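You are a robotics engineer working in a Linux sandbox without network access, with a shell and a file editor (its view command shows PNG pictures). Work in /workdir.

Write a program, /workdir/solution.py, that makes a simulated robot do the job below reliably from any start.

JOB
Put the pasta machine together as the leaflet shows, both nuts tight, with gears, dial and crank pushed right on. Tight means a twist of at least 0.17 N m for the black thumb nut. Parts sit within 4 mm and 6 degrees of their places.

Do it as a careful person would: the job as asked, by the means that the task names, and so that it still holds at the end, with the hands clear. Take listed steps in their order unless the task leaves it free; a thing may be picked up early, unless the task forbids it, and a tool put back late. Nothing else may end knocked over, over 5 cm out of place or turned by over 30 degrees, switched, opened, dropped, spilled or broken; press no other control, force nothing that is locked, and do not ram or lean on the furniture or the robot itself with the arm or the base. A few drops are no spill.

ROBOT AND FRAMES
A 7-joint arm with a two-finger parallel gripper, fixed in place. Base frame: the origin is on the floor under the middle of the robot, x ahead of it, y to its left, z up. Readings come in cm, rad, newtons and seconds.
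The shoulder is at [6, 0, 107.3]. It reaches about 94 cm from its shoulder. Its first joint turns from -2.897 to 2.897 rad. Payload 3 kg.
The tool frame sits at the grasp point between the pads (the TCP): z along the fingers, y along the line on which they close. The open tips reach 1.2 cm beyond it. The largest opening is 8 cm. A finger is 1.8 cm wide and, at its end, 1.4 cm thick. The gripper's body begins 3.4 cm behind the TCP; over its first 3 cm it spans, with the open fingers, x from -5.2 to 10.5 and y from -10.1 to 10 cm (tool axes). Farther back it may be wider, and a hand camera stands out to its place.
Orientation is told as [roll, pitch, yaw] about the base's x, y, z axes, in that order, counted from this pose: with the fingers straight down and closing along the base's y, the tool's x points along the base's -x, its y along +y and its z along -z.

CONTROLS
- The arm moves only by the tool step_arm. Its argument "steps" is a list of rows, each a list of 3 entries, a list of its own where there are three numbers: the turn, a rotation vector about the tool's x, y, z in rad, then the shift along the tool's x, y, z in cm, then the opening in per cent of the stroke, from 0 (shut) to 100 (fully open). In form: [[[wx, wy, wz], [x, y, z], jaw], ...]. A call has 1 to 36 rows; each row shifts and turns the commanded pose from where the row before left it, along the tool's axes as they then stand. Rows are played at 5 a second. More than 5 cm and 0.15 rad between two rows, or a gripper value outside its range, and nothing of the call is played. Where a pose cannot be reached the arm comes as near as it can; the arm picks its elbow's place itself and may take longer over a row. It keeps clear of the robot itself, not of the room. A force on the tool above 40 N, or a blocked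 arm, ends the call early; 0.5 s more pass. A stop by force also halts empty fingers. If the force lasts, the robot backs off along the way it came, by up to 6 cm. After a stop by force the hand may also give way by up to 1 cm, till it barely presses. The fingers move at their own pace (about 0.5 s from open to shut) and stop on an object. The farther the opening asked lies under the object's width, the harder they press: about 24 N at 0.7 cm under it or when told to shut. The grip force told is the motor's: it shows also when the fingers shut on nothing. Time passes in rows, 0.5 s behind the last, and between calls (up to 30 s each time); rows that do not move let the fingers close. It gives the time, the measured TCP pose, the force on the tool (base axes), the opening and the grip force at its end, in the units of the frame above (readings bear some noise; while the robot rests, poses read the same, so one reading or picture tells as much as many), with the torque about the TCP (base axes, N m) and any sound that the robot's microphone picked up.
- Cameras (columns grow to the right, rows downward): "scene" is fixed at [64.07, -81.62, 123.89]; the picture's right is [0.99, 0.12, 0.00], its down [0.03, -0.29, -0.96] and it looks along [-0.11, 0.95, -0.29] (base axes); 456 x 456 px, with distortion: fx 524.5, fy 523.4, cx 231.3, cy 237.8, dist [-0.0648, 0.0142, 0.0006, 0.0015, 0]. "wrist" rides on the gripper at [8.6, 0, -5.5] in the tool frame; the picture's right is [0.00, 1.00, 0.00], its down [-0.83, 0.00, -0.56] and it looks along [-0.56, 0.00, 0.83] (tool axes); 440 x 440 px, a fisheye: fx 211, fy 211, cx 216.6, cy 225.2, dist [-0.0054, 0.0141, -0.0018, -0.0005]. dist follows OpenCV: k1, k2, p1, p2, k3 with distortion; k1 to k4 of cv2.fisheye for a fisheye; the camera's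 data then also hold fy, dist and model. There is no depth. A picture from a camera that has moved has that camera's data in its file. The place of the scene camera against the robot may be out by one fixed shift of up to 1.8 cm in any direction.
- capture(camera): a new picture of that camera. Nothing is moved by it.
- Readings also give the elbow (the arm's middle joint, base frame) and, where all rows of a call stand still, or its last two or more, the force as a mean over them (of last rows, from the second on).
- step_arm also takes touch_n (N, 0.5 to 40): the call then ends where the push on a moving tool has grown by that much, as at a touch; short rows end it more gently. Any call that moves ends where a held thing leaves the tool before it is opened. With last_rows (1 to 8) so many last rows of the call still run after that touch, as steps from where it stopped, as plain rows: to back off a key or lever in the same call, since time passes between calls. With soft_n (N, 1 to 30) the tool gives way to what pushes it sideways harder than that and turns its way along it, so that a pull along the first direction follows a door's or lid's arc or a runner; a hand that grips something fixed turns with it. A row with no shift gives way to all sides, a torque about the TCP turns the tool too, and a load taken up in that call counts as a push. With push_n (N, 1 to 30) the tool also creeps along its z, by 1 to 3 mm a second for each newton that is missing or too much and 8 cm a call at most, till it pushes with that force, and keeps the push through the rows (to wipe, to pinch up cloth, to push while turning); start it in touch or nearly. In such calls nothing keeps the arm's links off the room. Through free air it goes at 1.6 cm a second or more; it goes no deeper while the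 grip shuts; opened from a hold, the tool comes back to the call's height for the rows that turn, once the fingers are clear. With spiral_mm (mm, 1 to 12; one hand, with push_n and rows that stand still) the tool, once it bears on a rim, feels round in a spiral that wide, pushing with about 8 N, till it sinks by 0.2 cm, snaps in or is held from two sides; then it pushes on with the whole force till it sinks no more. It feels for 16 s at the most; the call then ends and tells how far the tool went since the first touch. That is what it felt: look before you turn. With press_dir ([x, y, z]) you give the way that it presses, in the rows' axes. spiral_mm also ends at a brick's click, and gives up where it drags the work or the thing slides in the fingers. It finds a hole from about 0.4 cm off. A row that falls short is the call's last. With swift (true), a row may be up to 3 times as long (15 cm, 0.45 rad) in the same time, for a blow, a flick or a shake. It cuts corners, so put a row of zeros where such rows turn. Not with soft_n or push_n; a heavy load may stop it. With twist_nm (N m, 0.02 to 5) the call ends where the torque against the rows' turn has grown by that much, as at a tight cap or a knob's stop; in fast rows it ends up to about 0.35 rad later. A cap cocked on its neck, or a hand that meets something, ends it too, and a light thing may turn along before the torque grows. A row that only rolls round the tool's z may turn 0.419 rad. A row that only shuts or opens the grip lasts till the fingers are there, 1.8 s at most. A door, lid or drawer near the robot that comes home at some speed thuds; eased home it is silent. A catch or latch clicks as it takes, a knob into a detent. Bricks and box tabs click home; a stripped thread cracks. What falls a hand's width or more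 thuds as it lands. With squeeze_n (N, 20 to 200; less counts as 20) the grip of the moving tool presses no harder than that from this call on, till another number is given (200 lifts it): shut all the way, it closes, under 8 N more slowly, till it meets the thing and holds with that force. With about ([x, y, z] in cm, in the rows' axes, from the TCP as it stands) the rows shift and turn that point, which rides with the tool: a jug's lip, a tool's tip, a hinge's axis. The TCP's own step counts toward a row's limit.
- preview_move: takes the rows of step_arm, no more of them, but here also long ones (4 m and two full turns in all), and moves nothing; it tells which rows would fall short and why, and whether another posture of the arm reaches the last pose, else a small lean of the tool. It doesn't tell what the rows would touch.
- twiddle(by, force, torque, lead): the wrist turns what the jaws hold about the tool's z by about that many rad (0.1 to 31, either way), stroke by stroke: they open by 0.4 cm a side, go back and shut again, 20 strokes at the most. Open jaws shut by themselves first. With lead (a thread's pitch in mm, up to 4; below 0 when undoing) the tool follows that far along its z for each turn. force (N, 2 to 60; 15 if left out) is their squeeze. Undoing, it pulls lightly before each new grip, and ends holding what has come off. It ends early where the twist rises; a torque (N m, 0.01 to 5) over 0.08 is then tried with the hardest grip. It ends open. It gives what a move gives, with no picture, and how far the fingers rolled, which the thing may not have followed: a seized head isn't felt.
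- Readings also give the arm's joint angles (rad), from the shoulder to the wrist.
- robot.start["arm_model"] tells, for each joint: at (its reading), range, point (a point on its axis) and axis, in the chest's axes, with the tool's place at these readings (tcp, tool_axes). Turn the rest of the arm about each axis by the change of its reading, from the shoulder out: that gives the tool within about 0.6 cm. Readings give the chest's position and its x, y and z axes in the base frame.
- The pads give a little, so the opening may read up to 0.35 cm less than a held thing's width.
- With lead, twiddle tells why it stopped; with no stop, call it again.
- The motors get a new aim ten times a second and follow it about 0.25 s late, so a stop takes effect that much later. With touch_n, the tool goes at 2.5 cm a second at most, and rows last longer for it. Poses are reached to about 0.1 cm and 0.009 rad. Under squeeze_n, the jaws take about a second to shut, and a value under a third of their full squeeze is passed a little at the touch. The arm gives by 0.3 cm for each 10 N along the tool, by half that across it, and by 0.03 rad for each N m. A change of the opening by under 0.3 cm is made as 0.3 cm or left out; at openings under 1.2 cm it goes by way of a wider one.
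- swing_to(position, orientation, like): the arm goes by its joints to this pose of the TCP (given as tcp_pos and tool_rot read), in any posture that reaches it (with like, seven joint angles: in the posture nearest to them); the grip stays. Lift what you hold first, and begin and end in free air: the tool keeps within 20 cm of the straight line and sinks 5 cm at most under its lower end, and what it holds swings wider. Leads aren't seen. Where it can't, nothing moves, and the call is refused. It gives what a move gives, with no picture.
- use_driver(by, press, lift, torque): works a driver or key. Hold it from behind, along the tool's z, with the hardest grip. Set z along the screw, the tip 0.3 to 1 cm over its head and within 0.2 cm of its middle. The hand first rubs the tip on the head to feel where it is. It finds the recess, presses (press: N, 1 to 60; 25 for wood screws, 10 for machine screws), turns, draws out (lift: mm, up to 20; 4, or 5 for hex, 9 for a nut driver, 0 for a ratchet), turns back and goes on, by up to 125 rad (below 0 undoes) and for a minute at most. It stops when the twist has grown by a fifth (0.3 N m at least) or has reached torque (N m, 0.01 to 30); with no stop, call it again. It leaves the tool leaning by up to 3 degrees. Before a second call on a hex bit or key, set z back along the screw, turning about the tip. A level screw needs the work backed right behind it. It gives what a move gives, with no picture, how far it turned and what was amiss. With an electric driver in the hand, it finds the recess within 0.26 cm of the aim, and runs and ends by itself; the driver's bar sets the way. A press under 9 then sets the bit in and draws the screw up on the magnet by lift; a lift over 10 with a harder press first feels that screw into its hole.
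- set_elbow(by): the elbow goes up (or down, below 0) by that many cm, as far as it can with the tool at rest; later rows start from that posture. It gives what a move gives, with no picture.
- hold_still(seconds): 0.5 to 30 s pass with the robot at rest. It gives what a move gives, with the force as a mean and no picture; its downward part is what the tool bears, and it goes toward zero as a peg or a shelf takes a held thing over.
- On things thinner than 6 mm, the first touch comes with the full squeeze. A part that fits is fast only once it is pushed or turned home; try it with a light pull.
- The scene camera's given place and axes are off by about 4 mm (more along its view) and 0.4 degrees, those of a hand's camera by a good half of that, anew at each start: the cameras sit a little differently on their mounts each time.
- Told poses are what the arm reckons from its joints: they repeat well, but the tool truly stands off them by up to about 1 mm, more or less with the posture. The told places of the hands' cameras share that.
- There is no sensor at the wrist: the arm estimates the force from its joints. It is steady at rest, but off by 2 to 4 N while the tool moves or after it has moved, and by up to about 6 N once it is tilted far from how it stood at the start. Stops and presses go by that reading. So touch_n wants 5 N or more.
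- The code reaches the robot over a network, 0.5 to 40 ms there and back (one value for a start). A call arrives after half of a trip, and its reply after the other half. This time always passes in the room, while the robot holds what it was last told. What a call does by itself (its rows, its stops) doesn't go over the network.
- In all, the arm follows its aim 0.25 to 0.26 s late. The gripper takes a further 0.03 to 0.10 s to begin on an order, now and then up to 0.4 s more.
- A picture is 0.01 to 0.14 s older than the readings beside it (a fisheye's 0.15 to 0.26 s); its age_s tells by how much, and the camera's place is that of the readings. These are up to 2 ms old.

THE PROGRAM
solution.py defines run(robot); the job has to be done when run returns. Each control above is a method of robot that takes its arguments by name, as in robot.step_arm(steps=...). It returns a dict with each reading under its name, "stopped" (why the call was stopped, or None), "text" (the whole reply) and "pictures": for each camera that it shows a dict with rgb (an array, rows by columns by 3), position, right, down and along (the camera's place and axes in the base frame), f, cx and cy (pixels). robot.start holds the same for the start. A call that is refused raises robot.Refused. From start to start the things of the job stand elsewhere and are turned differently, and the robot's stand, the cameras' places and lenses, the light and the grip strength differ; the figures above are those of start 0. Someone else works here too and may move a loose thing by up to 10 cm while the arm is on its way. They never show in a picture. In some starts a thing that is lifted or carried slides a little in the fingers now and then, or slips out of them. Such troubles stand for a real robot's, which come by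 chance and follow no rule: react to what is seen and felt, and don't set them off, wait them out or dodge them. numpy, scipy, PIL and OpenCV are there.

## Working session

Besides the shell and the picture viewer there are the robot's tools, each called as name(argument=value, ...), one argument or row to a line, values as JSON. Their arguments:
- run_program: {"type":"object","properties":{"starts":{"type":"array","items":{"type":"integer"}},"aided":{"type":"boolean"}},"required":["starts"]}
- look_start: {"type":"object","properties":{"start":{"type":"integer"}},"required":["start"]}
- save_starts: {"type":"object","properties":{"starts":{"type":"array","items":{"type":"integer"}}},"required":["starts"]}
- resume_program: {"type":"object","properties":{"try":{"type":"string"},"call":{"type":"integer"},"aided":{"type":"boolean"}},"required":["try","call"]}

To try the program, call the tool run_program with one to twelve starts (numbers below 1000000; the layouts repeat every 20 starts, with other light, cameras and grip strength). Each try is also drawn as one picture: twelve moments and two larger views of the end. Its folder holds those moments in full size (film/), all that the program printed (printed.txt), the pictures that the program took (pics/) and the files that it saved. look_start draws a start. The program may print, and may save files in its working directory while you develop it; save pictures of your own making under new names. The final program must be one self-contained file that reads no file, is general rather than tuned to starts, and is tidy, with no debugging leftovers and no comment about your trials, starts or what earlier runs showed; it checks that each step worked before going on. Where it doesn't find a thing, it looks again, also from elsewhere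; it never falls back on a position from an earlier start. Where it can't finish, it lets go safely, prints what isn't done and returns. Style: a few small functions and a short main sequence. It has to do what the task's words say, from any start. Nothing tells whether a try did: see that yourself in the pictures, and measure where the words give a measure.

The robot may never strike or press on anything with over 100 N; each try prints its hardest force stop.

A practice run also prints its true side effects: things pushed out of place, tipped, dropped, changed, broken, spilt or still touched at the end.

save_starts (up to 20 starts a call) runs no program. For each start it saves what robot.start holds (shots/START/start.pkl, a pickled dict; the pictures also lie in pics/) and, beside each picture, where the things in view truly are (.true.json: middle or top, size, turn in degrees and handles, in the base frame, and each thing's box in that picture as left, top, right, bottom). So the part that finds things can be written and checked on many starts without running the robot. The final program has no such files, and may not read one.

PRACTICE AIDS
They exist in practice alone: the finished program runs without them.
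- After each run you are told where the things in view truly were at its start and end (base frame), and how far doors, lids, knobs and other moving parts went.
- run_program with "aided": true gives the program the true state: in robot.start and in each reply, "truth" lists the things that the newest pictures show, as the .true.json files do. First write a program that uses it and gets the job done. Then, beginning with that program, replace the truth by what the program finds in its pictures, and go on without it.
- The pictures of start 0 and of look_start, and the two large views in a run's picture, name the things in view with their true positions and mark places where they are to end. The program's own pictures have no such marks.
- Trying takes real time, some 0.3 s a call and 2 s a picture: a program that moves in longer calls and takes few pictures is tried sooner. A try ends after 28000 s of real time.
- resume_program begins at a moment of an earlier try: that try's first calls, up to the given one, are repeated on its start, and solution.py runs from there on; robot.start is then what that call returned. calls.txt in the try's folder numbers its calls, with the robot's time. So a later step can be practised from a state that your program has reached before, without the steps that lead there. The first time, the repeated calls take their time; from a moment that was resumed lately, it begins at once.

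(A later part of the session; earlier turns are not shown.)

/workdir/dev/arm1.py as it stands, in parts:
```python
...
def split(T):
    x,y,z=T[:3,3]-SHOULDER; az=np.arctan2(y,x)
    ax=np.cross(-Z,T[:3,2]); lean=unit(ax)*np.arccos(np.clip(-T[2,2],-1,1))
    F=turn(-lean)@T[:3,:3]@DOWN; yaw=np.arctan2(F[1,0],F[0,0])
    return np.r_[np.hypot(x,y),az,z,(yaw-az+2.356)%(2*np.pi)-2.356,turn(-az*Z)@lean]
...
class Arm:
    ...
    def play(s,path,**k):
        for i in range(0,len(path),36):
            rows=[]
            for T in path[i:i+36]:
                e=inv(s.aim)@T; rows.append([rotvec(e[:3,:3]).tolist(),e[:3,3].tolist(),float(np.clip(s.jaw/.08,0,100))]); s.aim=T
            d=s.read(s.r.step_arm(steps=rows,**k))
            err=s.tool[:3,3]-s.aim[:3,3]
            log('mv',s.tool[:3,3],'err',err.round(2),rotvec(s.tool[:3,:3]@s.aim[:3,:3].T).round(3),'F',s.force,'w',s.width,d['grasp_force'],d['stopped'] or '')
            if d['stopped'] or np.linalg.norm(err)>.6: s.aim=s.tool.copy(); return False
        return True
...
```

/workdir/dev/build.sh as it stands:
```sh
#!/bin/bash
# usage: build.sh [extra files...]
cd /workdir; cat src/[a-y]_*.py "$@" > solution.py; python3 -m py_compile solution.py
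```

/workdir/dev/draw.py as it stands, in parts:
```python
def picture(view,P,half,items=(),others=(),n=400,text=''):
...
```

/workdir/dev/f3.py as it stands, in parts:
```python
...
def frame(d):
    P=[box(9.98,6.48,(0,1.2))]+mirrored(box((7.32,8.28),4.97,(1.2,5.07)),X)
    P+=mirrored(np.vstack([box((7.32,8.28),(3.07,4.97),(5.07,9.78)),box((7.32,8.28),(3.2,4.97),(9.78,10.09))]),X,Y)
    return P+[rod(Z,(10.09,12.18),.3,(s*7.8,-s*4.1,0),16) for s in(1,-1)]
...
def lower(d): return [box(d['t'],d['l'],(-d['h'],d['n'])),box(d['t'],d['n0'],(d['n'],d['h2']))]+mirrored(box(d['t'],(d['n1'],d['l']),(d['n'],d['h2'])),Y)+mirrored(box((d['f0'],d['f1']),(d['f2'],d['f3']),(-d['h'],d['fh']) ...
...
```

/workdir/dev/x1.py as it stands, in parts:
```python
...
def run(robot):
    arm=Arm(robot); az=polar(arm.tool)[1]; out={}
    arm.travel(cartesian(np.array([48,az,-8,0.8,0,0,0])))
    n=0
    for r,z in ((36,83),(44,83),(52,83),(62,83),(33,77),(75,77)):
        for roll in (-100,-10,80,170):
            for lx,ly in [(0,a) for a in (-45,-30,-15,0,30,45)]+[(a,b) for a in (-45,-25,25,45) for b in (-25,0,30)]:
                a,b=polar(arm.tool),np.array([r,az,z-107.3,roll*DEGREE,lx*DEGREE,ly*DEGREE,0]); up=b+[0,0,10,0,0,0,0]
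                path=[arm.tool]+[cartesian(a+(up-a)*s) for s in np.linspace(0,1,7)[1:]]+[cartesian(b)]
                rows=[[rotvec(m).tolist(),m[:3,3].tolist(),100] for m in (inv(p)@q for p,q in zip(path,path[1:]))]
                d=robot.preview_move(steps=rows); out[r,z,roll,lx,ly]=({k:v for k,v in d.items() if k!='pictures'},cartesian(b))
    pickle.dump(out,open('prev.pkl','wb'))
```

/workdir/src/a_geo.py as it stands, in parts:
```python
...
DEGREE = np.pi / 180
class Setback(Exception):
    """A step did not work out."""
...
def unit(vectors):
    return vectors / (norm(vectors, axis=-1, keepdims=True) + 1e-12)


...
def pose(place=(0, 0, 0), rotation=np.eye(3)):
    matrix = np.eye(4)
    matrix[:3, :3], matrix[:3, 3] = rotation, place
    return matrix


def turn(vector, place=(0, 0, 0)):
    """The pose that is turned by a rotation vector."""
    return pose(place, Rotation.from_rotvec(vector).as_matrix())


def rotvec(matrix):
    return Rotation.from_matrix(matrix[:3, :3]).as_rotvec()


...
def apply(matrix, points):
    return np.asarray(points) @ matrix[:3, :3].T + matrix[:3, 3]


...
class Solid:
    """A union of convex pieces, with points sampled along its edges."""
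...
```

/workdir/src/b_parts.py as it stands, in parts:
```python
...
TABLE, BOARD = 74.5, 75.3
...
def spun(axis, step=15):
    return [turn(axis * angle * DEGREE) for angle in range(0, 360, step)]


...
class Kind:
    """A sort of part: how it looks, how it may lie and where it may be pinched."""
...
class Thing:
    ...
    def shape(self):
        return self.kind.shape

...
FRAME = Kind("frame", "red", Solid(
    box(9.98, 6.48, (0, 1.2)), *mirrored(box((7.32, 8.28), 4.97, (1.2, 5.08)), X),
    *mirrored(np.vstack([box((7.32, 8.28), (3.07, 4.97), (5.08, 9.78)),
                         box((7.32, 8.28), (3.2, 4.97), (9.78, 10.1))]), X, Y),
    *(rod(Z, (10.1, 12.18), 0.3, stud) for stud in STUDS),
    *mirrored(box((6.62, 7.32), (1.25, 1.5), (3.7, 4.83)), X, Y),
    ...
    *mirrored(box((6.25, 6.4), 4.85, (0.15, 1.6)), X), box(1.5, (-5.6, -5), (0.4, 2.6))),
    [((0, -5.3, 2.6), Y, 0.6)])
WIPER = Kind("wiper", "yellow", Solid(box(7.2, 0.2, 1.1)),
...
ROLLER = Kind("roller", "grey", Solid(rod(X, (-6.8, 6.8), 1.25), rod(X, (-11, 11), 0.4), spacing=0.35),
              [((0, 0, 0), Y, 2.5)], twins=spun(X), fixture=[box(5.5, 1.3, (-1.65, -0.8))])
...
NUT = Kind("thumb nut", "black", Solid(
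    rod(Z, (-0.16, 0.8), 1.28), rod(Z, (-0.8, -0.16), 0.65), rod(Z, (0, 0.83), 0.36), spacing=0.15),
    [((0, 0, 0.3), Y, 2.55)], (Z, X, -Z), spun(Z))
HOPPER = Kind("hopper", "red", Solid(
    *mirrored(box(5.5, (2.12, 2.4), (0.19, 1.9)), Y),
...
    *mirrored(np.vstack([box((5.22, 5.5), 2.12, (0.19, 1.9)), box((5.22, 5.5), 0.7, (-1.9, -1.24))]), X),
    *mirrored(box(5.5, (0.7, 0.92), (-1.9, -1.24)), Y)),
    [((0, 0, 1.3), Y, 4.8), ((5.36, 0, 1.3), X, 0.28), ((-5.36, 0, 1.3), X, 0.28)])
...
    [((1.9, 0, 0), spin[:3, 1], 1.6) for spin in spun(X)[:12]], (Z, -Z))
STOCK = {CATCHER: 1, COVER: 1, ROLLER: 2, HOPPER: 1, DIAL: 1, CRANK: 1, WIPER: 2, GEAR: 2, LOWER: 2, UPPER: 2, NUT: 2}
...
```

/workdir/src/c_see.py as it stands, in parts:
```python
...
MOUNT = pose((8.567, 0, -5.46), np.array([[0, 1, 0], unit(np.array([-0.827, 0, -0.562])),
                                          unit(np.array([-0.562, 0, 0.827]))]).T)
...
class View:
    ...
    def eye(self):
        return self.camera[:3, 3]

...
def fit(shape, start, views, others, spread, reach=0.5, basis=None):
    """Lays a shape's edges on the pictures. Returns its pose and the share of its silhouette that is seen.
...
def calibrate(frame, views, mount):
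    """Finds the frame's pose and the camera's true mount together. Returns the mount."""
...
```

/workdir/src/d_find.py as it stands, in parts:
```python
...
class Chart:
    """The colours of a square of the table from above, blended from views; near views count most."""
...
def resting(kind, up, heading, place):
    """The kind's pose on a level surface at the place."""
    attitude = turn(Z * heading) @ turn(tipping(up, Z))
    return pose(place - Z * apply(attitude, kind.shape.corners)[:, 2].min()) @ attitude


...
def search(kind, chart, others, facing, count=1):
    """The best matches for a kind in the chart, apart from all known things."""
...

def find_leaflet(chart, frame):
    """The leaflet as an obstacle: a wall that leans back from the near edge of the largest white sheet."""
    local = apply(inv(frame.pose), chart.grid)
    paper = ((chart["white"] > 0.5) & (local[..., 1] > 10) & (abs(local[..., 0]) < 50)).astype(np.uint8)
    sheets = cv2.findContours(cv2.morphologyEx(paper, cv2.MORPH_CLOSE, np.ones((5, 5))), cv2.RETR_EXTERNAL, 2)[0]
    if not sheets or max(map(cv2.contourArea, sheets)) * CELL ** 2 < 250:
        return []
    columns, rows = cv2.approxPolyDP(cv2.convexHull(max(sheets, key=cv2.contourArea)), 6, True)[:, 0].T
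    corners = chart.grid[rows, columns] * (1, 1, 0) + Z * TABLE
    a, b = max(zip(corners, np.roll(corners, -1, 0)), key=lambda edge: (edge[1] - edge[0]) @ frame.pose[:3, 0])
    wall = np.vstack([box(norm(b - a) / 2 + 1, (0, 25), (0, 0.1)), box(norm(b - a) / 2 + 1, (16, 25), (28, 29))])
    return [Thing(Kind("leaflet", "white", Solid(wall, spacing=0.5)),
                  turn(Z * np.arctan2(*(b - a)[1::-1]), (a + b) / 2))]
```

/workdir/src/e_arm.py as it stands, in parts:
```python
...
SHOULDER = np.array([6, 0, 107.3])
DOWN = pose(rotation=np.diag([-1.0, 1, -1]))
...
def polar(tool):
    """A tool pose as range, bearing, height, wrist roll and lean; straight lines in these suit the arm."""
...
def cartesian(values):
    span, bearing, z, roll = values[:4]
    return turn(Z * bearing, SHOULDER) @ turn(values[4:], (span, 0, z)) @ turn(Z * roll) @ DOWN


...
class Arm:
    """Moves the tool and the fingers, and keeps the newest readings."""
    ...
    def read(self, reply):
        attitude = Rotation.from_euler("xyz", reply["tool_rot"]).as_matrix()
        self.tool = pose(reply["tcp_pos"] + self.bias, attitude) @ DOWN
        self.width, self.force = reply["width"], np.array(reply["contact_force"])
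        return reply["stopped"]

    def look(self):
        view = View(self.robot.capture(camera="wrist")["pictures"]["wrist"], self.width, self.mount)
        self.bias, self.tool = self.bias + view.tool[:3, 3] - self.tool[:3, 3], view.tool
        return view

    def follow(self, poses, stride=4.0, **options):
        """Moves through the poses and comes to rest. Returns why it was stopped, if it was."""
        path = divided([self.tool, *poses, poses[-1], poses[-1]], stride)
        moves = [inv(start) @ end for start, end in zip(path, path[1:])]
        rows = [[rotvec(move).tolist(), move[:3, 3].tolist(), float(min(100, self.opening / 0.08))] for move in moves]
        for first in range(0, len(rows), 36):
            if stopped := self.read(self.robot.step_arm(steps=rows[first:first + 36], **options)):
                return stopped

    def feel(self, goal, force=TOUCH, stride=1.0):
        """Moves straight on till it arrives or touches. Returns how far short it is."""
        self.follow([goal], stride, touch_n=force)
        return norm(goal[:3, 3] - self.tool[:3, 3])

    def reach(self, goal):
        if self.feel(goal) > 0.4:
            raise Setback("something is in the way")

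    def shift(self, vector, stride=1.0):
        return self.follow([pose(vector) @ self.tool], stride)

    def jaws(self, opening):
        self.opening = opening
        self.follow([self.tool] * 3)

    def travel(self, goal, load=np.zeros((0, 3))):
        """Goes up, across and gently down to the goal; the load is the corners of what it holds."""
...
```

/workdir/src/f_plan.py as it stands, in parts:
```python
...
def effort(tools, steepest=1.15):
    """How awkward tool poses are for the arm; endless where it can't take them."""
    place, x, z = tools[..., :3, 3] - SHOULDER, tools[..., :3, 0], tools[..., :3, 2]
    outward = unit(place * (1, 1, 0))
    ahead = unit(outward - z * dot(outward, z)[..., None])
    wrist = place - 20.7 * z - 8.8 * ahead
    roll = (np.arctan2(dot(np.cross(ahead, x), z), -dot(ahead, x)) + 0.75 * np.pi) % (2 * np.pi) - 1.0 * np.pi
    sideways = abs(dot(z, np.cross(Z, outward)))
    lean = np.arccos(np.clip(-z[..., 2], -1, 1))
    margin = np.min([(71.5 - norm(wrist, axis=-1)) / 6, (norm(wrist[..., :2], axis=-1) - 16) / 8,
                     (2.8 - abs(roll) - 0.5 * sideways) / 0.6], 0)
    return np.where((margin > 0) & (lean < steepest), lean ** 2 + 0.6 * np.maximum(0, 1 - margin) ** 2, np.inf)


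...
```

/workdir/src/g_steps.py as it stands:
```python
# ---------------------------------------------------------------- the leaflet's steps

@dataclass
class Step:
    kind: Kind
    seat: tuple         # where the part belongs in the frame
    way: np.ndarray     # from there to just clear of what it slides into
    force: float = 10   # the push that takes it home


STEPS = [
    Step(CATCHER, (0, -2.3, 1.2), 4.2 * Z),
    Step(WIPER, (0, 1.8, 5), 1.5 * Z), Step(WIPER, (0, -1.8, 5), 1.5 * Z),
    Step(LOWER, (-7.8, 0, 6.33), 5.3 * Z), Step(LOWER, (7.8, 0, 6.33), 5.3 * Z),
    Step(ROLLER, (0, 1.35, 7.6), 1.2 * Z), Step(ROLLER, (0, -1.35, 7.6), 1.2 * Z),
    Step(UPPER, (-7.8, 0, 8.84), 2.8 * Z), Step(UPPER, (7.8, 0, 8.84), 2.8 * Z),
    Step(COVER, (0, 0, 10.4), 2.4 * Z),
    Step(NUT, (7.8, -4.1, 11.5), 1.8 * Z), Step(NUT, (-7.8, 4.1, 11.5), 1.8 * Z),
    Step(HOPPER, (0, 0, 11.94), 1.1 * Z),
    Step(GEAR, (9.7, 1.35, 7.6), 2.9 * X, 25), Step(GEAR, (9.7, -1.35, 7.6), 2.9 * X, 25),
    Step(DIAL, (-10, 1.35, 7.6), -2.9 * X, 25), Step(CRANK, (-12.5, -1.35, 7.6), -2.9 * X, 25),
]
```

```bash
cd /workdir/src; python3 - <<'E'
s=open('f_plan.py').read()
s=s.replace('''    margin = np.min([(71.5 - norm(wrist, axis=-1)) / 6, (norm(wrist[..., :2], axis=-1) - 16) / 8,''','''    margin = np.min([(71.5 - norm(wrist, axis=-1)) / 6, (norm(wrist[..., :2], axis=-1) - 18) / 10,''')
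open('f_plan.py','w').write(s)
s=open('b_parts.py').read()
s=s.replace("[((0, -5.3, 2.6), Y, 0.6)])","[((0, -5.3, 2.6), Y, 0.6), ((0, 4.92, 1.25), Y, 0.15), ((3.2, -4.92, 1.25), Y, 0.15), ((-3.2, -4.92, 1.25), Y, 0.15)])")
open('b_parts.py','w').write(s)
s=open('g_steps.py').read()
s=s.replace('''    force: float = 10   # the push that takes it home
''','''    force: float = 10   # the push that takes it home
    slack: tuple = (0,)     # how far short of its seat it may be let go
''').replace("(0, -2.3, 1.2)","(0, -3.6, 1.2)")
s=s.replace("Step(ROLLER, (0, 1.35, 7.6), 1.2 * Z), Step(ROLLER, (0, -1.35, 7.6), 1.2 * Z)","Step(ROLLER, (0, -1.35, 7.6), 1.4 * Z), Step(ROLLER, (0, 1.35, 7.6), 1.4 * Z, slack=(0, 0.55))")
s=s.replace("* X, 25)","* X, 25, (0, 0.5, 1, 1.55))")
open('g_steps.py','w').write(s)
E
cat > h_job.py <<'E'
# ---------------------------------------------------------------- the work

def viewpoint(eye, heading, pitch=0):
    """The tool pose that puts the camera at the eye, as nearly as the arm's reach allows."""
    attitude = turn(Z * heading) @ turn(Y * pitch) @ DOWN
    values = polar(pose(eye - apply(attitude, MOUNT[:3, 3])) @ attitude)
    values[0], values[3] = np.clip(values[0], 32, 74), np.clip(values[3], -1.8, 3.4)
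    return cartesian(values)


def bearing(place):
    return np.arctan2(*(place - SHOULDER)[1::-1])


class Bench:
    """What is known of the things on the table, and the work on them."""

    def __init__(self, robot):
        self.robot, self.arm = robot, Arm(robot)
        self.frame, self.mounted, self.loose, self.fixed = None, [], [], []
        self.hold = None    # the held part's pose in the tool frame

    def others(self, *parts):
        return [thing for thing in [self.frame, *self.mounted, *self.loose, *self.fixed] if thing not in parts]

    def glance(self, eye, heading, pitch=0):
        self.arm.opening = 8
        self.arm.travel(viewpoint(eye, heading, pitch))
        return self.arm.look()

    def frame_glance(self, eye, heading, pitch=0):
        return self.glance(apply(self.frame.pose, eye), rotvec(self.frame.pose)[2] + heading * DEGREE, pitch)

    def find_frame(self):
        """Finds the frame, and on it the camera's true mount."""
        views = [self.arm.look()]
        for heading in (0, 0.9, -0.9, 0.45, None):
            found = search(FRAME, Chart(views, SHOULDER + 30 * X, 65), [], 0 * X)
            if found:
                break
            if heading is None:
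                raise Setback("the frame is not in sight")
            views.append(self.glance(apply(turn(Z * heading, SHOULDER), (32, 0, 5)), heading))
        place = found[0].place
        outward = unit((place - SHOULDER) * (1, 1, 0))
        views = [self.glance(place + 32 * Z - back * outward, bearing(place)) for back in (16, 4)]
        self.frame = (search(FRAME, Chart(views, place, 20), [], 0 * X) or found)[0]
        self.frame.pose = resting(FRAME, Z, rotvec(self.frame.pose)[2], np.r_[self.frame.place[:2], TABLE])
        if self.frame.pose[:3, 1] @ outward < 0:
            self.frame.pose = self.frame.pose @ turn(Z * np.pi)
        views += [self.frame_glance((-3, -1, 25), 20, 0.35), self.frame_glance((0, -16, 21), 90, -0.45),
                  self.frame_glance((3, 0, 25), 180, 0.35)]
        self.arm.mount = calibrate(self.frame, views, self.arm.mount)

    def survey(self):
        """Looks the table over and finds all parts that are not yet mounted."""
        spots = [(x, -20) for x in (0, -21, -42)] + [(x, 3) for x in (-42, -21, 0, 21, 42)] + [(42, -20), (21, -20)]
        chart = Chart([self.frame_glance((x, y, 28), 90) for x, y in spots], self.frame.place, 60)
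        self.loose = []
        for kind, count in STOCK.items():
            wanted = count - sum(part.kind is kind for part in self.mounted)
            self.loose += search(kind, chart, self.others(), self.frame.pose[:3, 0], wanted)
            if kind is HOPPER and not self.fixed:
                self.fixed = find_leaflet(chart, self.frame, self.loose)
        self.chart = chart
        self.fixed += [Thing(Kind("stand", "", Solid(*part.kind.fixture)), part.pose)
                       for part in self.loose if part.kind.fixture]

    def locate(self, part):
        """Looks closely for a part where it was last seen. Returns the views."""
        heading = bearing(part.place)
        views = [self.glance(apply(turn(Z * heading, part.place * (1, 1, 0)), (back, side, TABLE + 22.5)), heading)
                 for back, side in ((-13, -7), (-3, 7))]
        found = search(part.kind, Chart(views, part.place, 12 + part.shape.radius), self.others(part),
                       self.frame.pose[:3, 0])
        if not found:
            raise Setback(f"the {part.kind.name} is not where it was")
        part.pose = found[0].pose
        return views

    def plan_seat(self, part, step):
        spins = spun(X) if part.kind is CRANK else part.kind.twins
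        ends = [self.frame.pose @ pose(step.seat + short * unit(step.way)) @ spin
                for short in step.slack for spin in spins]
        fees = np.repeat(step.slack, len(spins)) * 0.5
        steepest = 0.01 if part.kind is NUT else 1.0
        return plan(part, ends, self.frame.pose[:3, :3] @ step.way, self.others(part), steepest, fees)

    def take(self, part, plan, views):
        """Grips a part as planned and lifts it."""
        arm, grip = self.arm, plan.grip
        arm.opening = min(8, grip.width + 0.6 + min(1.4, 2 * max(0, plan.room - 0.3)))
        arm.travel(plan.start @ grip.tool @ pose(-4 * Z))
        views = [*views, arm.look()]
        part.pose, _ = fit(part.shape, plan.start, views, self.others(part), [0.15] * 3 + [0.02] * 3, 0.3)
        arm.reach(part.pose @ grip.tool @ pose(-0.8 * Z))
        arm.reach(part.pose @ grip.tool)
        arm.jaws(0)
        if not -0.45 < arm.width - grip.width < 0.2:
            raise Setback(f"the {part.kind.name} is not in the fingers")
        self.hold = inv(grip.tool)
        arm.shift(3 * Z)

    def track(self, part):
        """Measures the held part and the frame in one picture."""
        view = self.arm.look()
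        start = view.tool @ self.hold
        part.pose, score = fit(part.shape, start, [view], self.others(part), [0.2, 0.03, 0.2, 0.015, 0.06, 0.015],
                               0.4, view.tool)
        self.hold = inv(view.tool) @ part.pose
        self.refit_frame([view], part)

    def refit_frame(self, views, *hiding):
        start = self.frame.pose
        place, score = fit(FRAME.shape, start, views, self.mounted + list(hiding), [0.2, 0.2, 0.05, 0.002, 0.002, 0.02], 0.4)
        for thing in [self.frame, *self.mounted]:
            thing.pose = place @ inv(start) @ thing.pose

    def align(self, part, spot):
        """Brings the held part to a pose in the frame, by eye."""
        self.arm.reach(self.frame.pose @ spot @ inv(self.hold))
        for _ in range(4):
            self.track(part)
            error = apply(inv(self.frame.pose @ spot) @ part.pose, part.shape.corners) - part.shape.corners
            if abs(error).max() < 0.07:
                break
            self.arm.reach(self.frame.pose @ spot @ inv(self.hold))

    def insert(self, part, plan, step):
        """Carries the held part to the frame and slides it in."""
        arm, out = self.arm, unit(step.way)
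        end = inv(self.frame.pose) @ plan.end
        short = (end[:3, 3] - step.seat) @ out
        entry = pose(step.way - short * out) @ end
        arm.travel(self.frame.pose @ pose(2.3 * out) @ entry @ inv(self.hold), apply(self.hold, part.shape.corners))
        self.track(part)
        self.align(part, entry)
        beyond = 0 if short else 0.5
        left = arm.feel(self.frame.pose @ pose(-beyond * out) @ end @ inv(self.hold), step.force, 0.3) - beyond
        return left

    def let_go(self, part, width):
        part.pose, self.hold = self.arm.tool @ self.hold, None
        self.arm.jaws(min(8, width + 0.7))
        self.arm.feel(self.arm.tool @ pose(-4 * Z))

    def install(self, step):
        part = next(part for part in self.loose if part.kind is step.kind)
        views = self.locate(part)
        plan = self.plan_seat(part, step)
        self.take(part, plan, views)
        left = self.insert(part, plan, step)
        return part, plan, left


E
python3 - <<'E'
s=open('/workdir/src/d_find.py').read()
s=s.replace('def find_leaflet(chart, frame):','def find_leaflet(chart, frame, parts):')
s=s.replace('''    paper = ((chart["white"] > 0.5) & (local[..., 1] > 10) & (abs(local[..., 0]) < 50)).astype(np.uint8)
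''','''    paper = ((chart["white"] > 0.5) & (local[..., 1] > 10) & (abs(local[..., 0]) < 50)).astype(np.uint8)
    for part in parts:
        paper[norm(chart.grid - part.place, axis=-1) < min(7.5, part.shape.radius)] = 0
''')
open('/workdir/src/d_find.py','w').write(s)
E
cd ../dev; cat > hooks.py <<'E'
import pickle,time,traceback
np.set_printoptions(suppress=True,precision=2,linewidth=200)
LOG=open('log.txt','w'); NCALL=[0]; VIEWS=[]; PICS=[]
def log(*a): print(*a,file=LOG,flush=True)
class Spy:
    def __init__(s,r): s.r=r; s.start=r.start; s.Refused=r.Refused; s.truth=r.start.get('truth')
    def __getattr__(s,n):
        def call(**k):
            d=getattr(s.r,n)(**k); NCALL[0]+=1
            if d.get('truth'): s.truth=d['truth']
            if n=='capture': VIEWS.append((NCALL[0],{a:b for a,b in d['pictures']['wrist'].items()},s.width,d.get('truth')))
            elif n=='step_arm':
                s.width=d['width']; snd=[x for x in d['text'].split('\n') if 'sound' in x.lower() or 'heard' in x.lower()]
                log('   %d t%.0f'%(NCALL[0],d['clock']),len(k['steps']),k.get('touch_n',''),np.array(d['tcp_pos']),'F',np.array(d['contact_force']),'w',d['width'],d['grasp_force'],d['stopped'] or '',*snd)
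            else: log('   %d'%NCALL[0],n,k,d['text'].replace('\n','; ')[:600])
            return d
        return call
    width=8
def wrap(cls,name,after):
    f=getattr(cls,name)
    def g(self,*a,**k):
        r=f(self,*a,**k); after(self,r,*a,**k); return r
    setattr(cls,name,g)
def ang(M): return np.degrees(rotvec(M)).round(1)
def snap(view,P,half,items,others,text): PICS.append(picture(view,P,half,items,others,320,'%d %s'%(NCALL[0],text)))
LAST=[None]
wrap(Arm,'look',lambda s,r:LAST.__setitem__(0,r))
def _track(s,r,part):
    L=inv(s.frame.pose)@part.pose
    log(' track',part.kind.name,L[:3,3],ang(L),'hold',s.hold[:3,3],'frame',s.frame.place)
    snap(LAST[0],part.place,part.shape.radius*.8+2.5,[(part.shape,part.pose),(FRAME.shape,s.frame.pose)],s.mounted,'track')
wrap(Bench,'track',_track)
def _loc(s,r,part):
    log(' locate',part.kind.name,part.place,'tilt',np.degrees(np.arccos(part.pose[2,2].clip(-1,1))).round())
    snap(r[-1],part.place,part.shape.radius+1.5,[(part.shape,part.pose)],[],'locate')
wrap(Bench,'locate',_loc)
def _plan(s,r,part,step):
    if r is None: return log(' plan NONE',part.kind.name)
    a,L=r.start@r.grip.tool,inv(s.frame.pose)@r.end@r.grip.tool
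    log(' plan',part.kind.name,'w',r.grip.width,'tcp in part',r.grip.tool[:3,3],'picktilt %.0f room %.2f'%(np.degrees(np.arccos(min(1,-a[2,2]))),r.room),'lean',np.degrees(np.arcsin(-L[:2,2])).round(),'cam',L[:2,0].round(),'end',(inv(s.frame.pose)@r.end)[:3,3])
wrap(Bench,'plan_seat',_plan)
wrap(Bench,'survey',lambda s,r:log(' survey',[(t.kind.name[:5],round(float(t.score),2)) for t in s.loose],[t.kind.name for t in s.fixed][:1]))
wrap(Bench,'find_frame',lambda s,r:log(' frame',s.frame.place,ang(s.frame.pose),'D',(inv(MOUNT)@s.arm.mount)[:3,3]))
def dump(bench):
    for i in range(0,len(PICS),20):
        ims=PICS[i:i+20]; ims+=[ims[0]*0]*(-len(ims)%5)
        cv2.imwrite('sheet%d.jpg'%(i//20),np.vstack([np.hstack(ims[j:j+5]) for j in range(0,len(ims),5)])[...,::-1])
    pickle.dump(dict(views=VIEWS,mount=bench.arm.mount,frame=bench.frame and bench.frame.pose),open('views.pkl','wb'))
E
cat > x2.py <<'E'
def run(robot):
    b=Bench(Spy(robot))
    try:
        b.find_frame(); b.survey()
        for step in STEPS[:10]:
            log('STEP',step.kind.name,NCALL[0])
            part,pl,left=b.install(step); log(' left',left)
            b.let_go(part,pl.grip.width); b.loose.remove(part); b.mounted.append(part)
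            part.pose,sc=fit(part.shape,part.pose,[b.arm.look()],b.others(part),[.2]*3+[.03]*3); L=inv(b.frame.pose)@part.pose; log(' final',L[:3,3],ang(L),sc)
            snap(LAST[0],part.place,part.shape.radius*.8+2.5,[(part.shape,part.pose)],b.others(part),'done')
    except Exception: log(traceback.format_exc()); print(traceback.format_exc()[-300:])
    dump(b)
E
./build.sh dev/draw.py dev/hooks.py dev/x2.py
```

```text
(no output)
```

run_program(
  starts=[23],
  aided=true,
)

```text
start 23: the program ran to its end; ended at 107 s after 41 calls; force stops 0; side effects: pm pan is still touched; picture: runs/011_start23/film.png
truly, at the start (base frame, cm): pasta machine frame middle [51.8, 31.6, 80.6], turned -45.0 degrees; lower bearing middle [27.2, 49.9, 76.5], turned -37.0 degrees; upper bearing middle [12.2, 56.2, 76.5], turned -24.0 degrees; roller wiper middle [36.1, 65.1, 76.4], turned -37.0 degrees; pasta roller middle [80.7, 16.0, 76.9], turned -141.0 degrees; brass gear middle [62.3, 11.3, 76.9], turned 124.0 degrees; lower bearing middle [31.6, 46.6, 76.5], turned -37.0 degrees; upper bearing middle [33.4, 57.4, 76.5], turned -43.0 degrees; roller wiper middle [39.2, 69.1, 76.4], turned -37.0 degrees; pasta roller middle [85.4, 19.7, 76.9], turned -141.0 degrees; brass gear middle [65.9, 6.5, 76.9], turned 124.0 degrees; thickness dial middle [20.4, 53.1, 77.2], turned 146.0 degrees; pasta crank middle [24.5, 61.9, 76.9], turned -127.0 degrees; roller cover middle [72.7, 12.5, 76.4], turned -53.0 degrees; feed hopper middle [70.4, 40.7, 77.2], turned -45.0 degrees; flour catcher middle [58.7, 52.3, 76.6], turned -45.0 degrees
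truly, at the end (base frame, cm): pasta machine frame middle [51.8, 31.6, 80.6], turned -45.0 degrees; lower bearing middle [27.2, 49.9, 76.5], turned -37.0 degrees; upper bearing middle [12.2, 56.2, 76.5], turned -24.0 degrees; roller wiper middle [36.1, 65.1, 76.4], turned -37.0 degrees; pasta roller middle [80.7, 16.0, 76.9], turned -141.0 degrees; brass gear middle [62.3, 11.3, 76.9], turned 124.0 degrees; lower bearing middle [31.6, 46.6, 76.5], turned -37.0 degrees; upper bearing middle [33.4, 57.4, 76.5], turned -43.0 degrees; pasta roller middle [85.4, 19.7, 76.9], turned -141.0 degrees; brass gear middle [65.9, 6.5, 76.9], turned 124.0 degrees; thickness dial middle [20.4, 53.1, 77.2], turned 146.0 degrees; pasta crank middle [24.5, 61.9, 76.9], turned -127.0 degrees; roller cover middle [72.7, 12.5, 76.4], turned -53.0 degrees; feed hopper middle [70.4, 40.7, 77.2], turned -45.0 degrees; flour catcher middle [58.6, 52.3, 76.6], turned -45.0 degrees; black thumb nut middle [68.9, 2.6, 76.0], turned -53.0 degrees
          ~~~~~~~~~^^^^^^
  File "solution.py", line 885, in install
    self.take(part, plan, views)
    ~~~~~~~~~^^^^^^^^^^^^^^^^^^^
  File "solution.py", line 834, in take
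    raise Setback(f"the {part.kind.name} is not in the fingers")
<run_path>.Setback: the flour catcher is not in the fingers
```

```bash
cd /workdir; ls; wc -l src/* dev/*
```

```text
__pycache__
dev
pics
runs
shots
solution.py
src
start0
v
  136 src/a_geo.py
   87 src/b_parts.py
  147 src/c_see.py
  152 src/d_find.py
   92 src/e_arm.py
   95 src/f_plan.py
   25 src/g_steps.py
  155 src/h_job.py
    0 dev/D14.pkl
   52 dev/arm1.py
   30 dev/base0.py
    3 dev/build.sh
   11 dev/cal9.pkl
   59 dev/cam.py
   12 dev/draw.py
   15 dev/f1.pkl
   16 dev/f1.py
   30 dev/f2.pkl
   22 dev/f2.py
   40 dev/f3.py
    7 dev/f4.py
   62 dev/fit0.py
   89 dev/geo.py
   48 dev/hooks.py
   33 dev/lib.py
   11 dev/mont.py
   10 dev/o2.txt
   10 dev/ov.py
   15 dev/s1.py
   11 dev/t1.py
   14 dev/t2.py
   27 dev/t3.py
   21 dev/t4.py
   10 dev/t5.py
   14 dev/t6.py
   18 dev/t7.py
   13 dev/x1.py
   12 dev/x2.py
 1604 total
```

```bash
cd /workdir; cat src/a_geo.py src/b_parts.py
```

```text
"""Assembles the pasta machine in the leaflet's order, guided by the wrist camera.

Lengths are in cm, angles in rad, forces in N. Poses are 4 x 4 matrices in the base frame.
"""
from dataclasses import dataclass
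from functools import cached_property, lru_cache
from itertools import product

import cv2
import numpy as np
from numpy.linalg import inv, norm
from scipy.spatial import ConvexHull
from scipy.spatial.transform import Rotation

X, Y, Z = np.eye(3)
DEGREE = np.pi / 180


class Setback(Exception):
    """A step did not work out."""


# ---------------------------------------------------------------- geometry

def unit(vectors):
    return vectors / (norm(vectors, axis=-1, keepdims=True) + 1e-12)


def dot(a, b):
    return (a * b).sum(-1)


def pose(place=(0, 0, 0), rotation=np.eye(3)):
    matrix = np.eye(4)
    matrix[:3, :3], matrix[:3, 3] = rotation, place
    return matrix


def turn(vector, place=(0, 0, 0)):
    """The pose that is turned by a rotation vector."""
    return pose(place, Rotation.from_rotvec(vector).as_matrix())


def rotvec(matrix):
    return Rotation.from_matrix(matrix[:3, :3]).as_rotvec()


def tipping(start, end):
    """The shortest rotation vector from one direction to another."""
    return unit(np.cross(start + 1e-9 * Y, end)) * np.arccos(np.clip(start @ end, -1, 1))


def apply(matrix, points):
    return np.asarray(points) @ matrix[:3, :3].T + matrix[:3, 3]


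def box(x, y, z):
    """Corners of a box; each span is a pair, or a half width about zero."""
    return np.array(list(product(*(span if np.ndim(span) else (-span, span) for span in (x, y, z)))), float)


def rod(axis, span, radius, at=(0, 0, 0)):
    """Corners of a cylinder along a coordinate axis."""
    angle = np.arange(24) * np.pi / 12
    ring = radius * (np.outer(np.cos(angle), np.roll(axis, 1)) + np.outer(np.sin(angle), np.roll(axis, 2)))
    return np.vstack([ring + axis * end + at for end in span])


def mirrored(corners, *axes):
    pieces = [corners]
    for axis in axes:
        pieces += [piece * (1 - 2 * axis) for piece in pieces]
    return pieces


class Solid:
    """A union of convex pieces, with points sampled along its edges."""

    def __init__(self, *pieces, spacing=0.25):
        hulls = [ConvexHull(piece) for piece in pieces]
        planes = [np.unique(hull.equations.round(6) + 0.0, axis=0) for hull in hulls]
        self.pieces, self.corners = pieces, np.vstack(pieces)
        self.radius = norm(self.corners, axis=1).max()
        self.planes = np.vstack(planes)
        self.first = np.cumsum([0] + [len(each) for each in planes[:-1]])
        edges = np.array([row for hull in hulls for row in self.sample(hull, spacing)]).transpose(1, 0, 2)
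        point, _, one, two = edges
        buried = np.maximum(self.depth(point + 0.02 * one - 0.01 * two), self.depth(point + 0.02 * two - 0.01 * one))
        self.edges = edges[:, buried < 0]
        self.skin = np.vstack([self.corners, self.edges[0, ::2]])

    @staticmethod
    def sample(hull, spacing):
        """Yields points on a hull's edges, each with the edge's direction and its two faces' normals."""
        for face, others in enumerate(hull.neighbors):
            for corner, other in enumerate(others):
                one, two = hull.equations[[face, other], :3]
                if face < other and one @ two < 0.9999:
                    a, b = hull.points[np.delete(hull.simplices[face], corner)]
                    count = max(1, round(norm(b - a) / spacing))
                    yield from ([a + (b - a) * (n + 0.5) / count, unit(b - a), one, two] for n in range(count))

    def depth(self, points):
        """How deep points lie inside (negative: outside)."""
        height = self.planes[:, :3] @ points.T + self.planes[:, 3:]
        return -np.maximum.reduceat(height, self.first).min(0)

    def hides(self, eye, points):
        """Which points are hidden from the eye."""
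        slope = self.planes[:, :3] @ (points - eye).T + 1e-12
        crossing = -(self.planes[:, :3] @ eye + self.planes[:, 3] + 0.01)[:, None] / slope
        enter = np.maximum.reduceat(np.where(slope < 0, crossing, 0), self.first)
        leave = np.minimum.reduceat(np.where(slope > 0, crossing, 1), self.first)
        return (enter < leave).any(0)

    def outline(self, eye):
        """The edge points that the eye sees, their directions, and which lie on a silhouette."""
        point, tangent, one, two = self.edges
        sees_one, sees_two = dot(eye - point, one) > 0, dot(eye - point, two) > 0
        keep = np.where(dot(one, two) > 0.9, sees_one ^ sees_two, sees_one | sees_two)
        keep[keep] = ~self.hides(eye, point[keep])
        return point[keep], tangent[keep], (sees_one ^ sees_two)[keep]


@lru_cache(None)
def hand(width, whole=True):
    """The gripper in the tool frame; the whole of it includes the camera and the wrist."""
    half = width / 2
    front = [*mirrored(box(0.9, (half, half + 1.4), (-0.6, 1.2)), Y),
             *mirrored(box(1.05, (half + 0.25, half + 2.6), (-3.4, -0.6)), Y),
             np.vstack([box(1.85, 10.1, (-3.4, -4)), box(2.4, 10.1, (-9, -10))])]
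    rest = [box((-5.2, -2), 1.7, (-4.6, -10)), box((7.7, 10.5), 1.4, (-4.7, -8)),
            box((2, 7.7), 1.4, (-6.5, -10)), box(5, 5, (-10.5, -30))]
    return Solid(*front, *rest * whole, spacing=0.5)


# ---------------------------------------------------------------- the parts

TABLE, BOARD = 74.5, 75.3
STUDS = [(7.8, -4.1, 0), (-7.8, 4.1, 0)]
FLANGES = mirrored(box((0.55, 0.84), (2.72, 3.6), 1.25), X, Y)
BEARING = [box(0.55, 3, (-1.25, 0.83)), box(0.55, 0.85, (0.83, 1.25)),
           *mirrored(box(0.55, (1.85, 3), (0.83, 1.25)), Y), *FLANGES]
HALF_TURN = [pose(), turn(Z * np.pi)]


def spun(axis, step=15):
    return [turn(axis * angle * DEGREE) for angle in range(0, 360, step)]


@dataclass(eq=False)
class Kind:
    """A sort of part: how it looks, how it may lie and where it may be pinched."""
    name: str
    colour: str
    shape: Solid
    pinches: tuple = ()         # each a point, the closing direction and the width
    ups: tuple = (Z,)           # its directions that may point up at rest, the usual one first
    twins: tuple = (pose(),)    # the turns that make no difference to it
    fixture: tuple = ()         # the stand that it comes on


@dataclass(eq=False)
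class Thing:
    kind: Kind
    pose: np.ndarray
    score: float = 0

    @property
    def shape(self):
        return self.kind.shape

    @property
    def place(self):
        return self.pose[:3, 3]


FRAME = Kind("frame", "red", Solid(
    box(9.98, 6.48, (0, 1.2)), *mirrored(box((7.32, 8.28), 4.97, (1.2, 5.08)), X),
    *mirrored(np.vstack([box((7.32, 8.28), (3.07, 4.97), (5.08, 9.78)),
                         box((7.32, 8.28), (3.2, 4.97), (9.78, 10.1))]), X, Y),
    *(rod(Z, (10.1, 12.18), 0.3, stud) for stud in STUDS),
    *mirrored(box((6.62, 7.32), (1.25, 1.5), (3.7, 4.83)), X, Y),
    *mirrored(box((6.62, 7.32), (2.1, 2.36), (3.7, 4.83)), X, Y)))
CATCHER = Kind("flour catcher", "grey", Solid(
    box(6.4, 5, (0, 0.15)), *mirrored(box(6.4, (4.85, 5), (0.15, 1.6)), Y),
    *mirrored(box((6.25, 6.4), 4.85, (0.15, 1.6)), X), box(1.5, (-5.6, -5), (0.4, 2.6))),
    [((0, -5.3, 2.6), Y, 0.6), ((0, 4.92, 1.25), Y, 0.15), ((3.2, -4.92, 1.25), Y, 0.15), ((-3.2, -4.92, 1.25), Y, 0.15)])
WIPER = Kind("wiper", "yellow", Solid(box(7.2, 0.2, 1.1)),
             [((x, 0, 0.7), Y, 0.4) for x in (0, -2.5, 2.5, -5, 5)], fixture=[box(5, 0.7, (-1.1, -0.3))])
LOWER = Kind("lower bearing", "black", Solid(*BEARING, spacing=0.15),
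             [((0, 0, 0.6), X, 1.1), ((0, 0, 0.3), Y, 7.2)], (Z, X, -X, -Z), HALF_TURN)
UPPER = Kind("upper bearing", "white", Solid(*(piece * (1, 1, -1) for piece in BEARING), spacing=0.15),
             [((0, 0, 0.85), X, 1.1), ((0, 0, 0.3), Y, 7.2)], (Z, X, -X, -Z), HALF_TURN)
ROLLER = Kind("roller", "grey", Solid(rod(X, (-6.8, 6.8), 1.25), rod(X, (-11, 11), 0.4), spacing=0.35),
              [((0, 0, 0), Y, 2.5)], twins=spun(X), fixture=[box(5.5, 1.3, (-1.65, -0.8))])
COVER = Kind("cover", "grey", Solid(
    *mirrored(box((6.82, 8.8), 5.1, 0.3), X), *mirrored(box(6.82, (1.3, 2.6), 0.3), Y),
    *mirrored(box((5.57, 6.82), 1.3, 0.3), X), *(rod(Z, (-0.3, 0.33), 0.38, stud) for stud in STUDS)),
    [((0, 0, 0), Y, 5.2)], (Z, -Z))
NUT = Kind("thumb nut", "black", Solid(
    rod(Z, (-0.16, 0.8), 1.28), rod(Z, (-0.8, -0.16), 0.65), rod(Z, (0, 0.83), 0.36), spacing=0.15),
    [((0, 0, 0.3), Y, 2.55)], (Z, X, -Z), spun(Z))
HOPPER = Kind("hopper", "red", Solid(
    *mirrored(box(5.5, (2.12, 2.4), (0.19, 1.9)), Y),
    *mirrored(np.vstack([box(5.5, (2.12, 2.4), (0.18, 0.19)), box(5.5, (0.7, 1.38), (-1.25, -1.24))]), Y),
    *mirrored(np.vstack([box((5.22, 5.5), 2.12, (0.19, 1.9)), box((5.22, 5.5), 0.7, (-1.9, -1.24))]), X),
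    *mirrored(box(5.5, (0.7, 0.92), (-1.9, -1.24)), Y)),
    [((0, 0, 1.3), Y, 4.8), ((5.36, 0, 1.3), X, 0.28), ((-5.36, 0, 1.3), X, 0.28)])
GEAR = Kind("gear", "brass", Solid(
    rod(X, (-1.1, 0.1), 1.28), rod(X, (0.1, 1.1), 0.75), rod(X, (-1.13, 1.13), 0.43), spacing=0.15),
    [((1.25, 0, 0), Y, 1.5), ((-0.3, 0, 0), Y, 2.55)], (Z, X, -X), spun(X), [box((-1.1, 0.1), 1.3, (-1.65, -0.8))])
DIAL = Kind("dial", "blue", Solid(rod(X, (-1.4, 1.4), 1.6), rod(X, (0, 1.43), 0.48), spacing=0.15),
            [((-0.2, 0, 0), Y, 3.2)], (Z, -X, X), spun(X), [box(1, 1.6, (-1.9, -1))])
CRANK = Kind("crank", "plain", Solid(
    rod(X, (0.1, 3.9), 0.8), box((0.1, 0.6), (0, 5), 0.57), rod(X, (-3.9, 0.1), 0.78, (0, 4.8, 0)), spacing=0.15),
    [((1.9, 0, 0), spin[:3, 1], 1.6) for spin in spun(X)[:12]], (Z, -Z))
STOCK = {CATCHER: 1, COVER: 1, ROLLER: 2, HOPPER: 1, DIAL: 1, CRANK: 1, WIPER: 2, GEAR: 2, LOWER: 2, UPPER: 2, NUT: 2}


LOOSE = (LOWER, UPPER, NUT)
```

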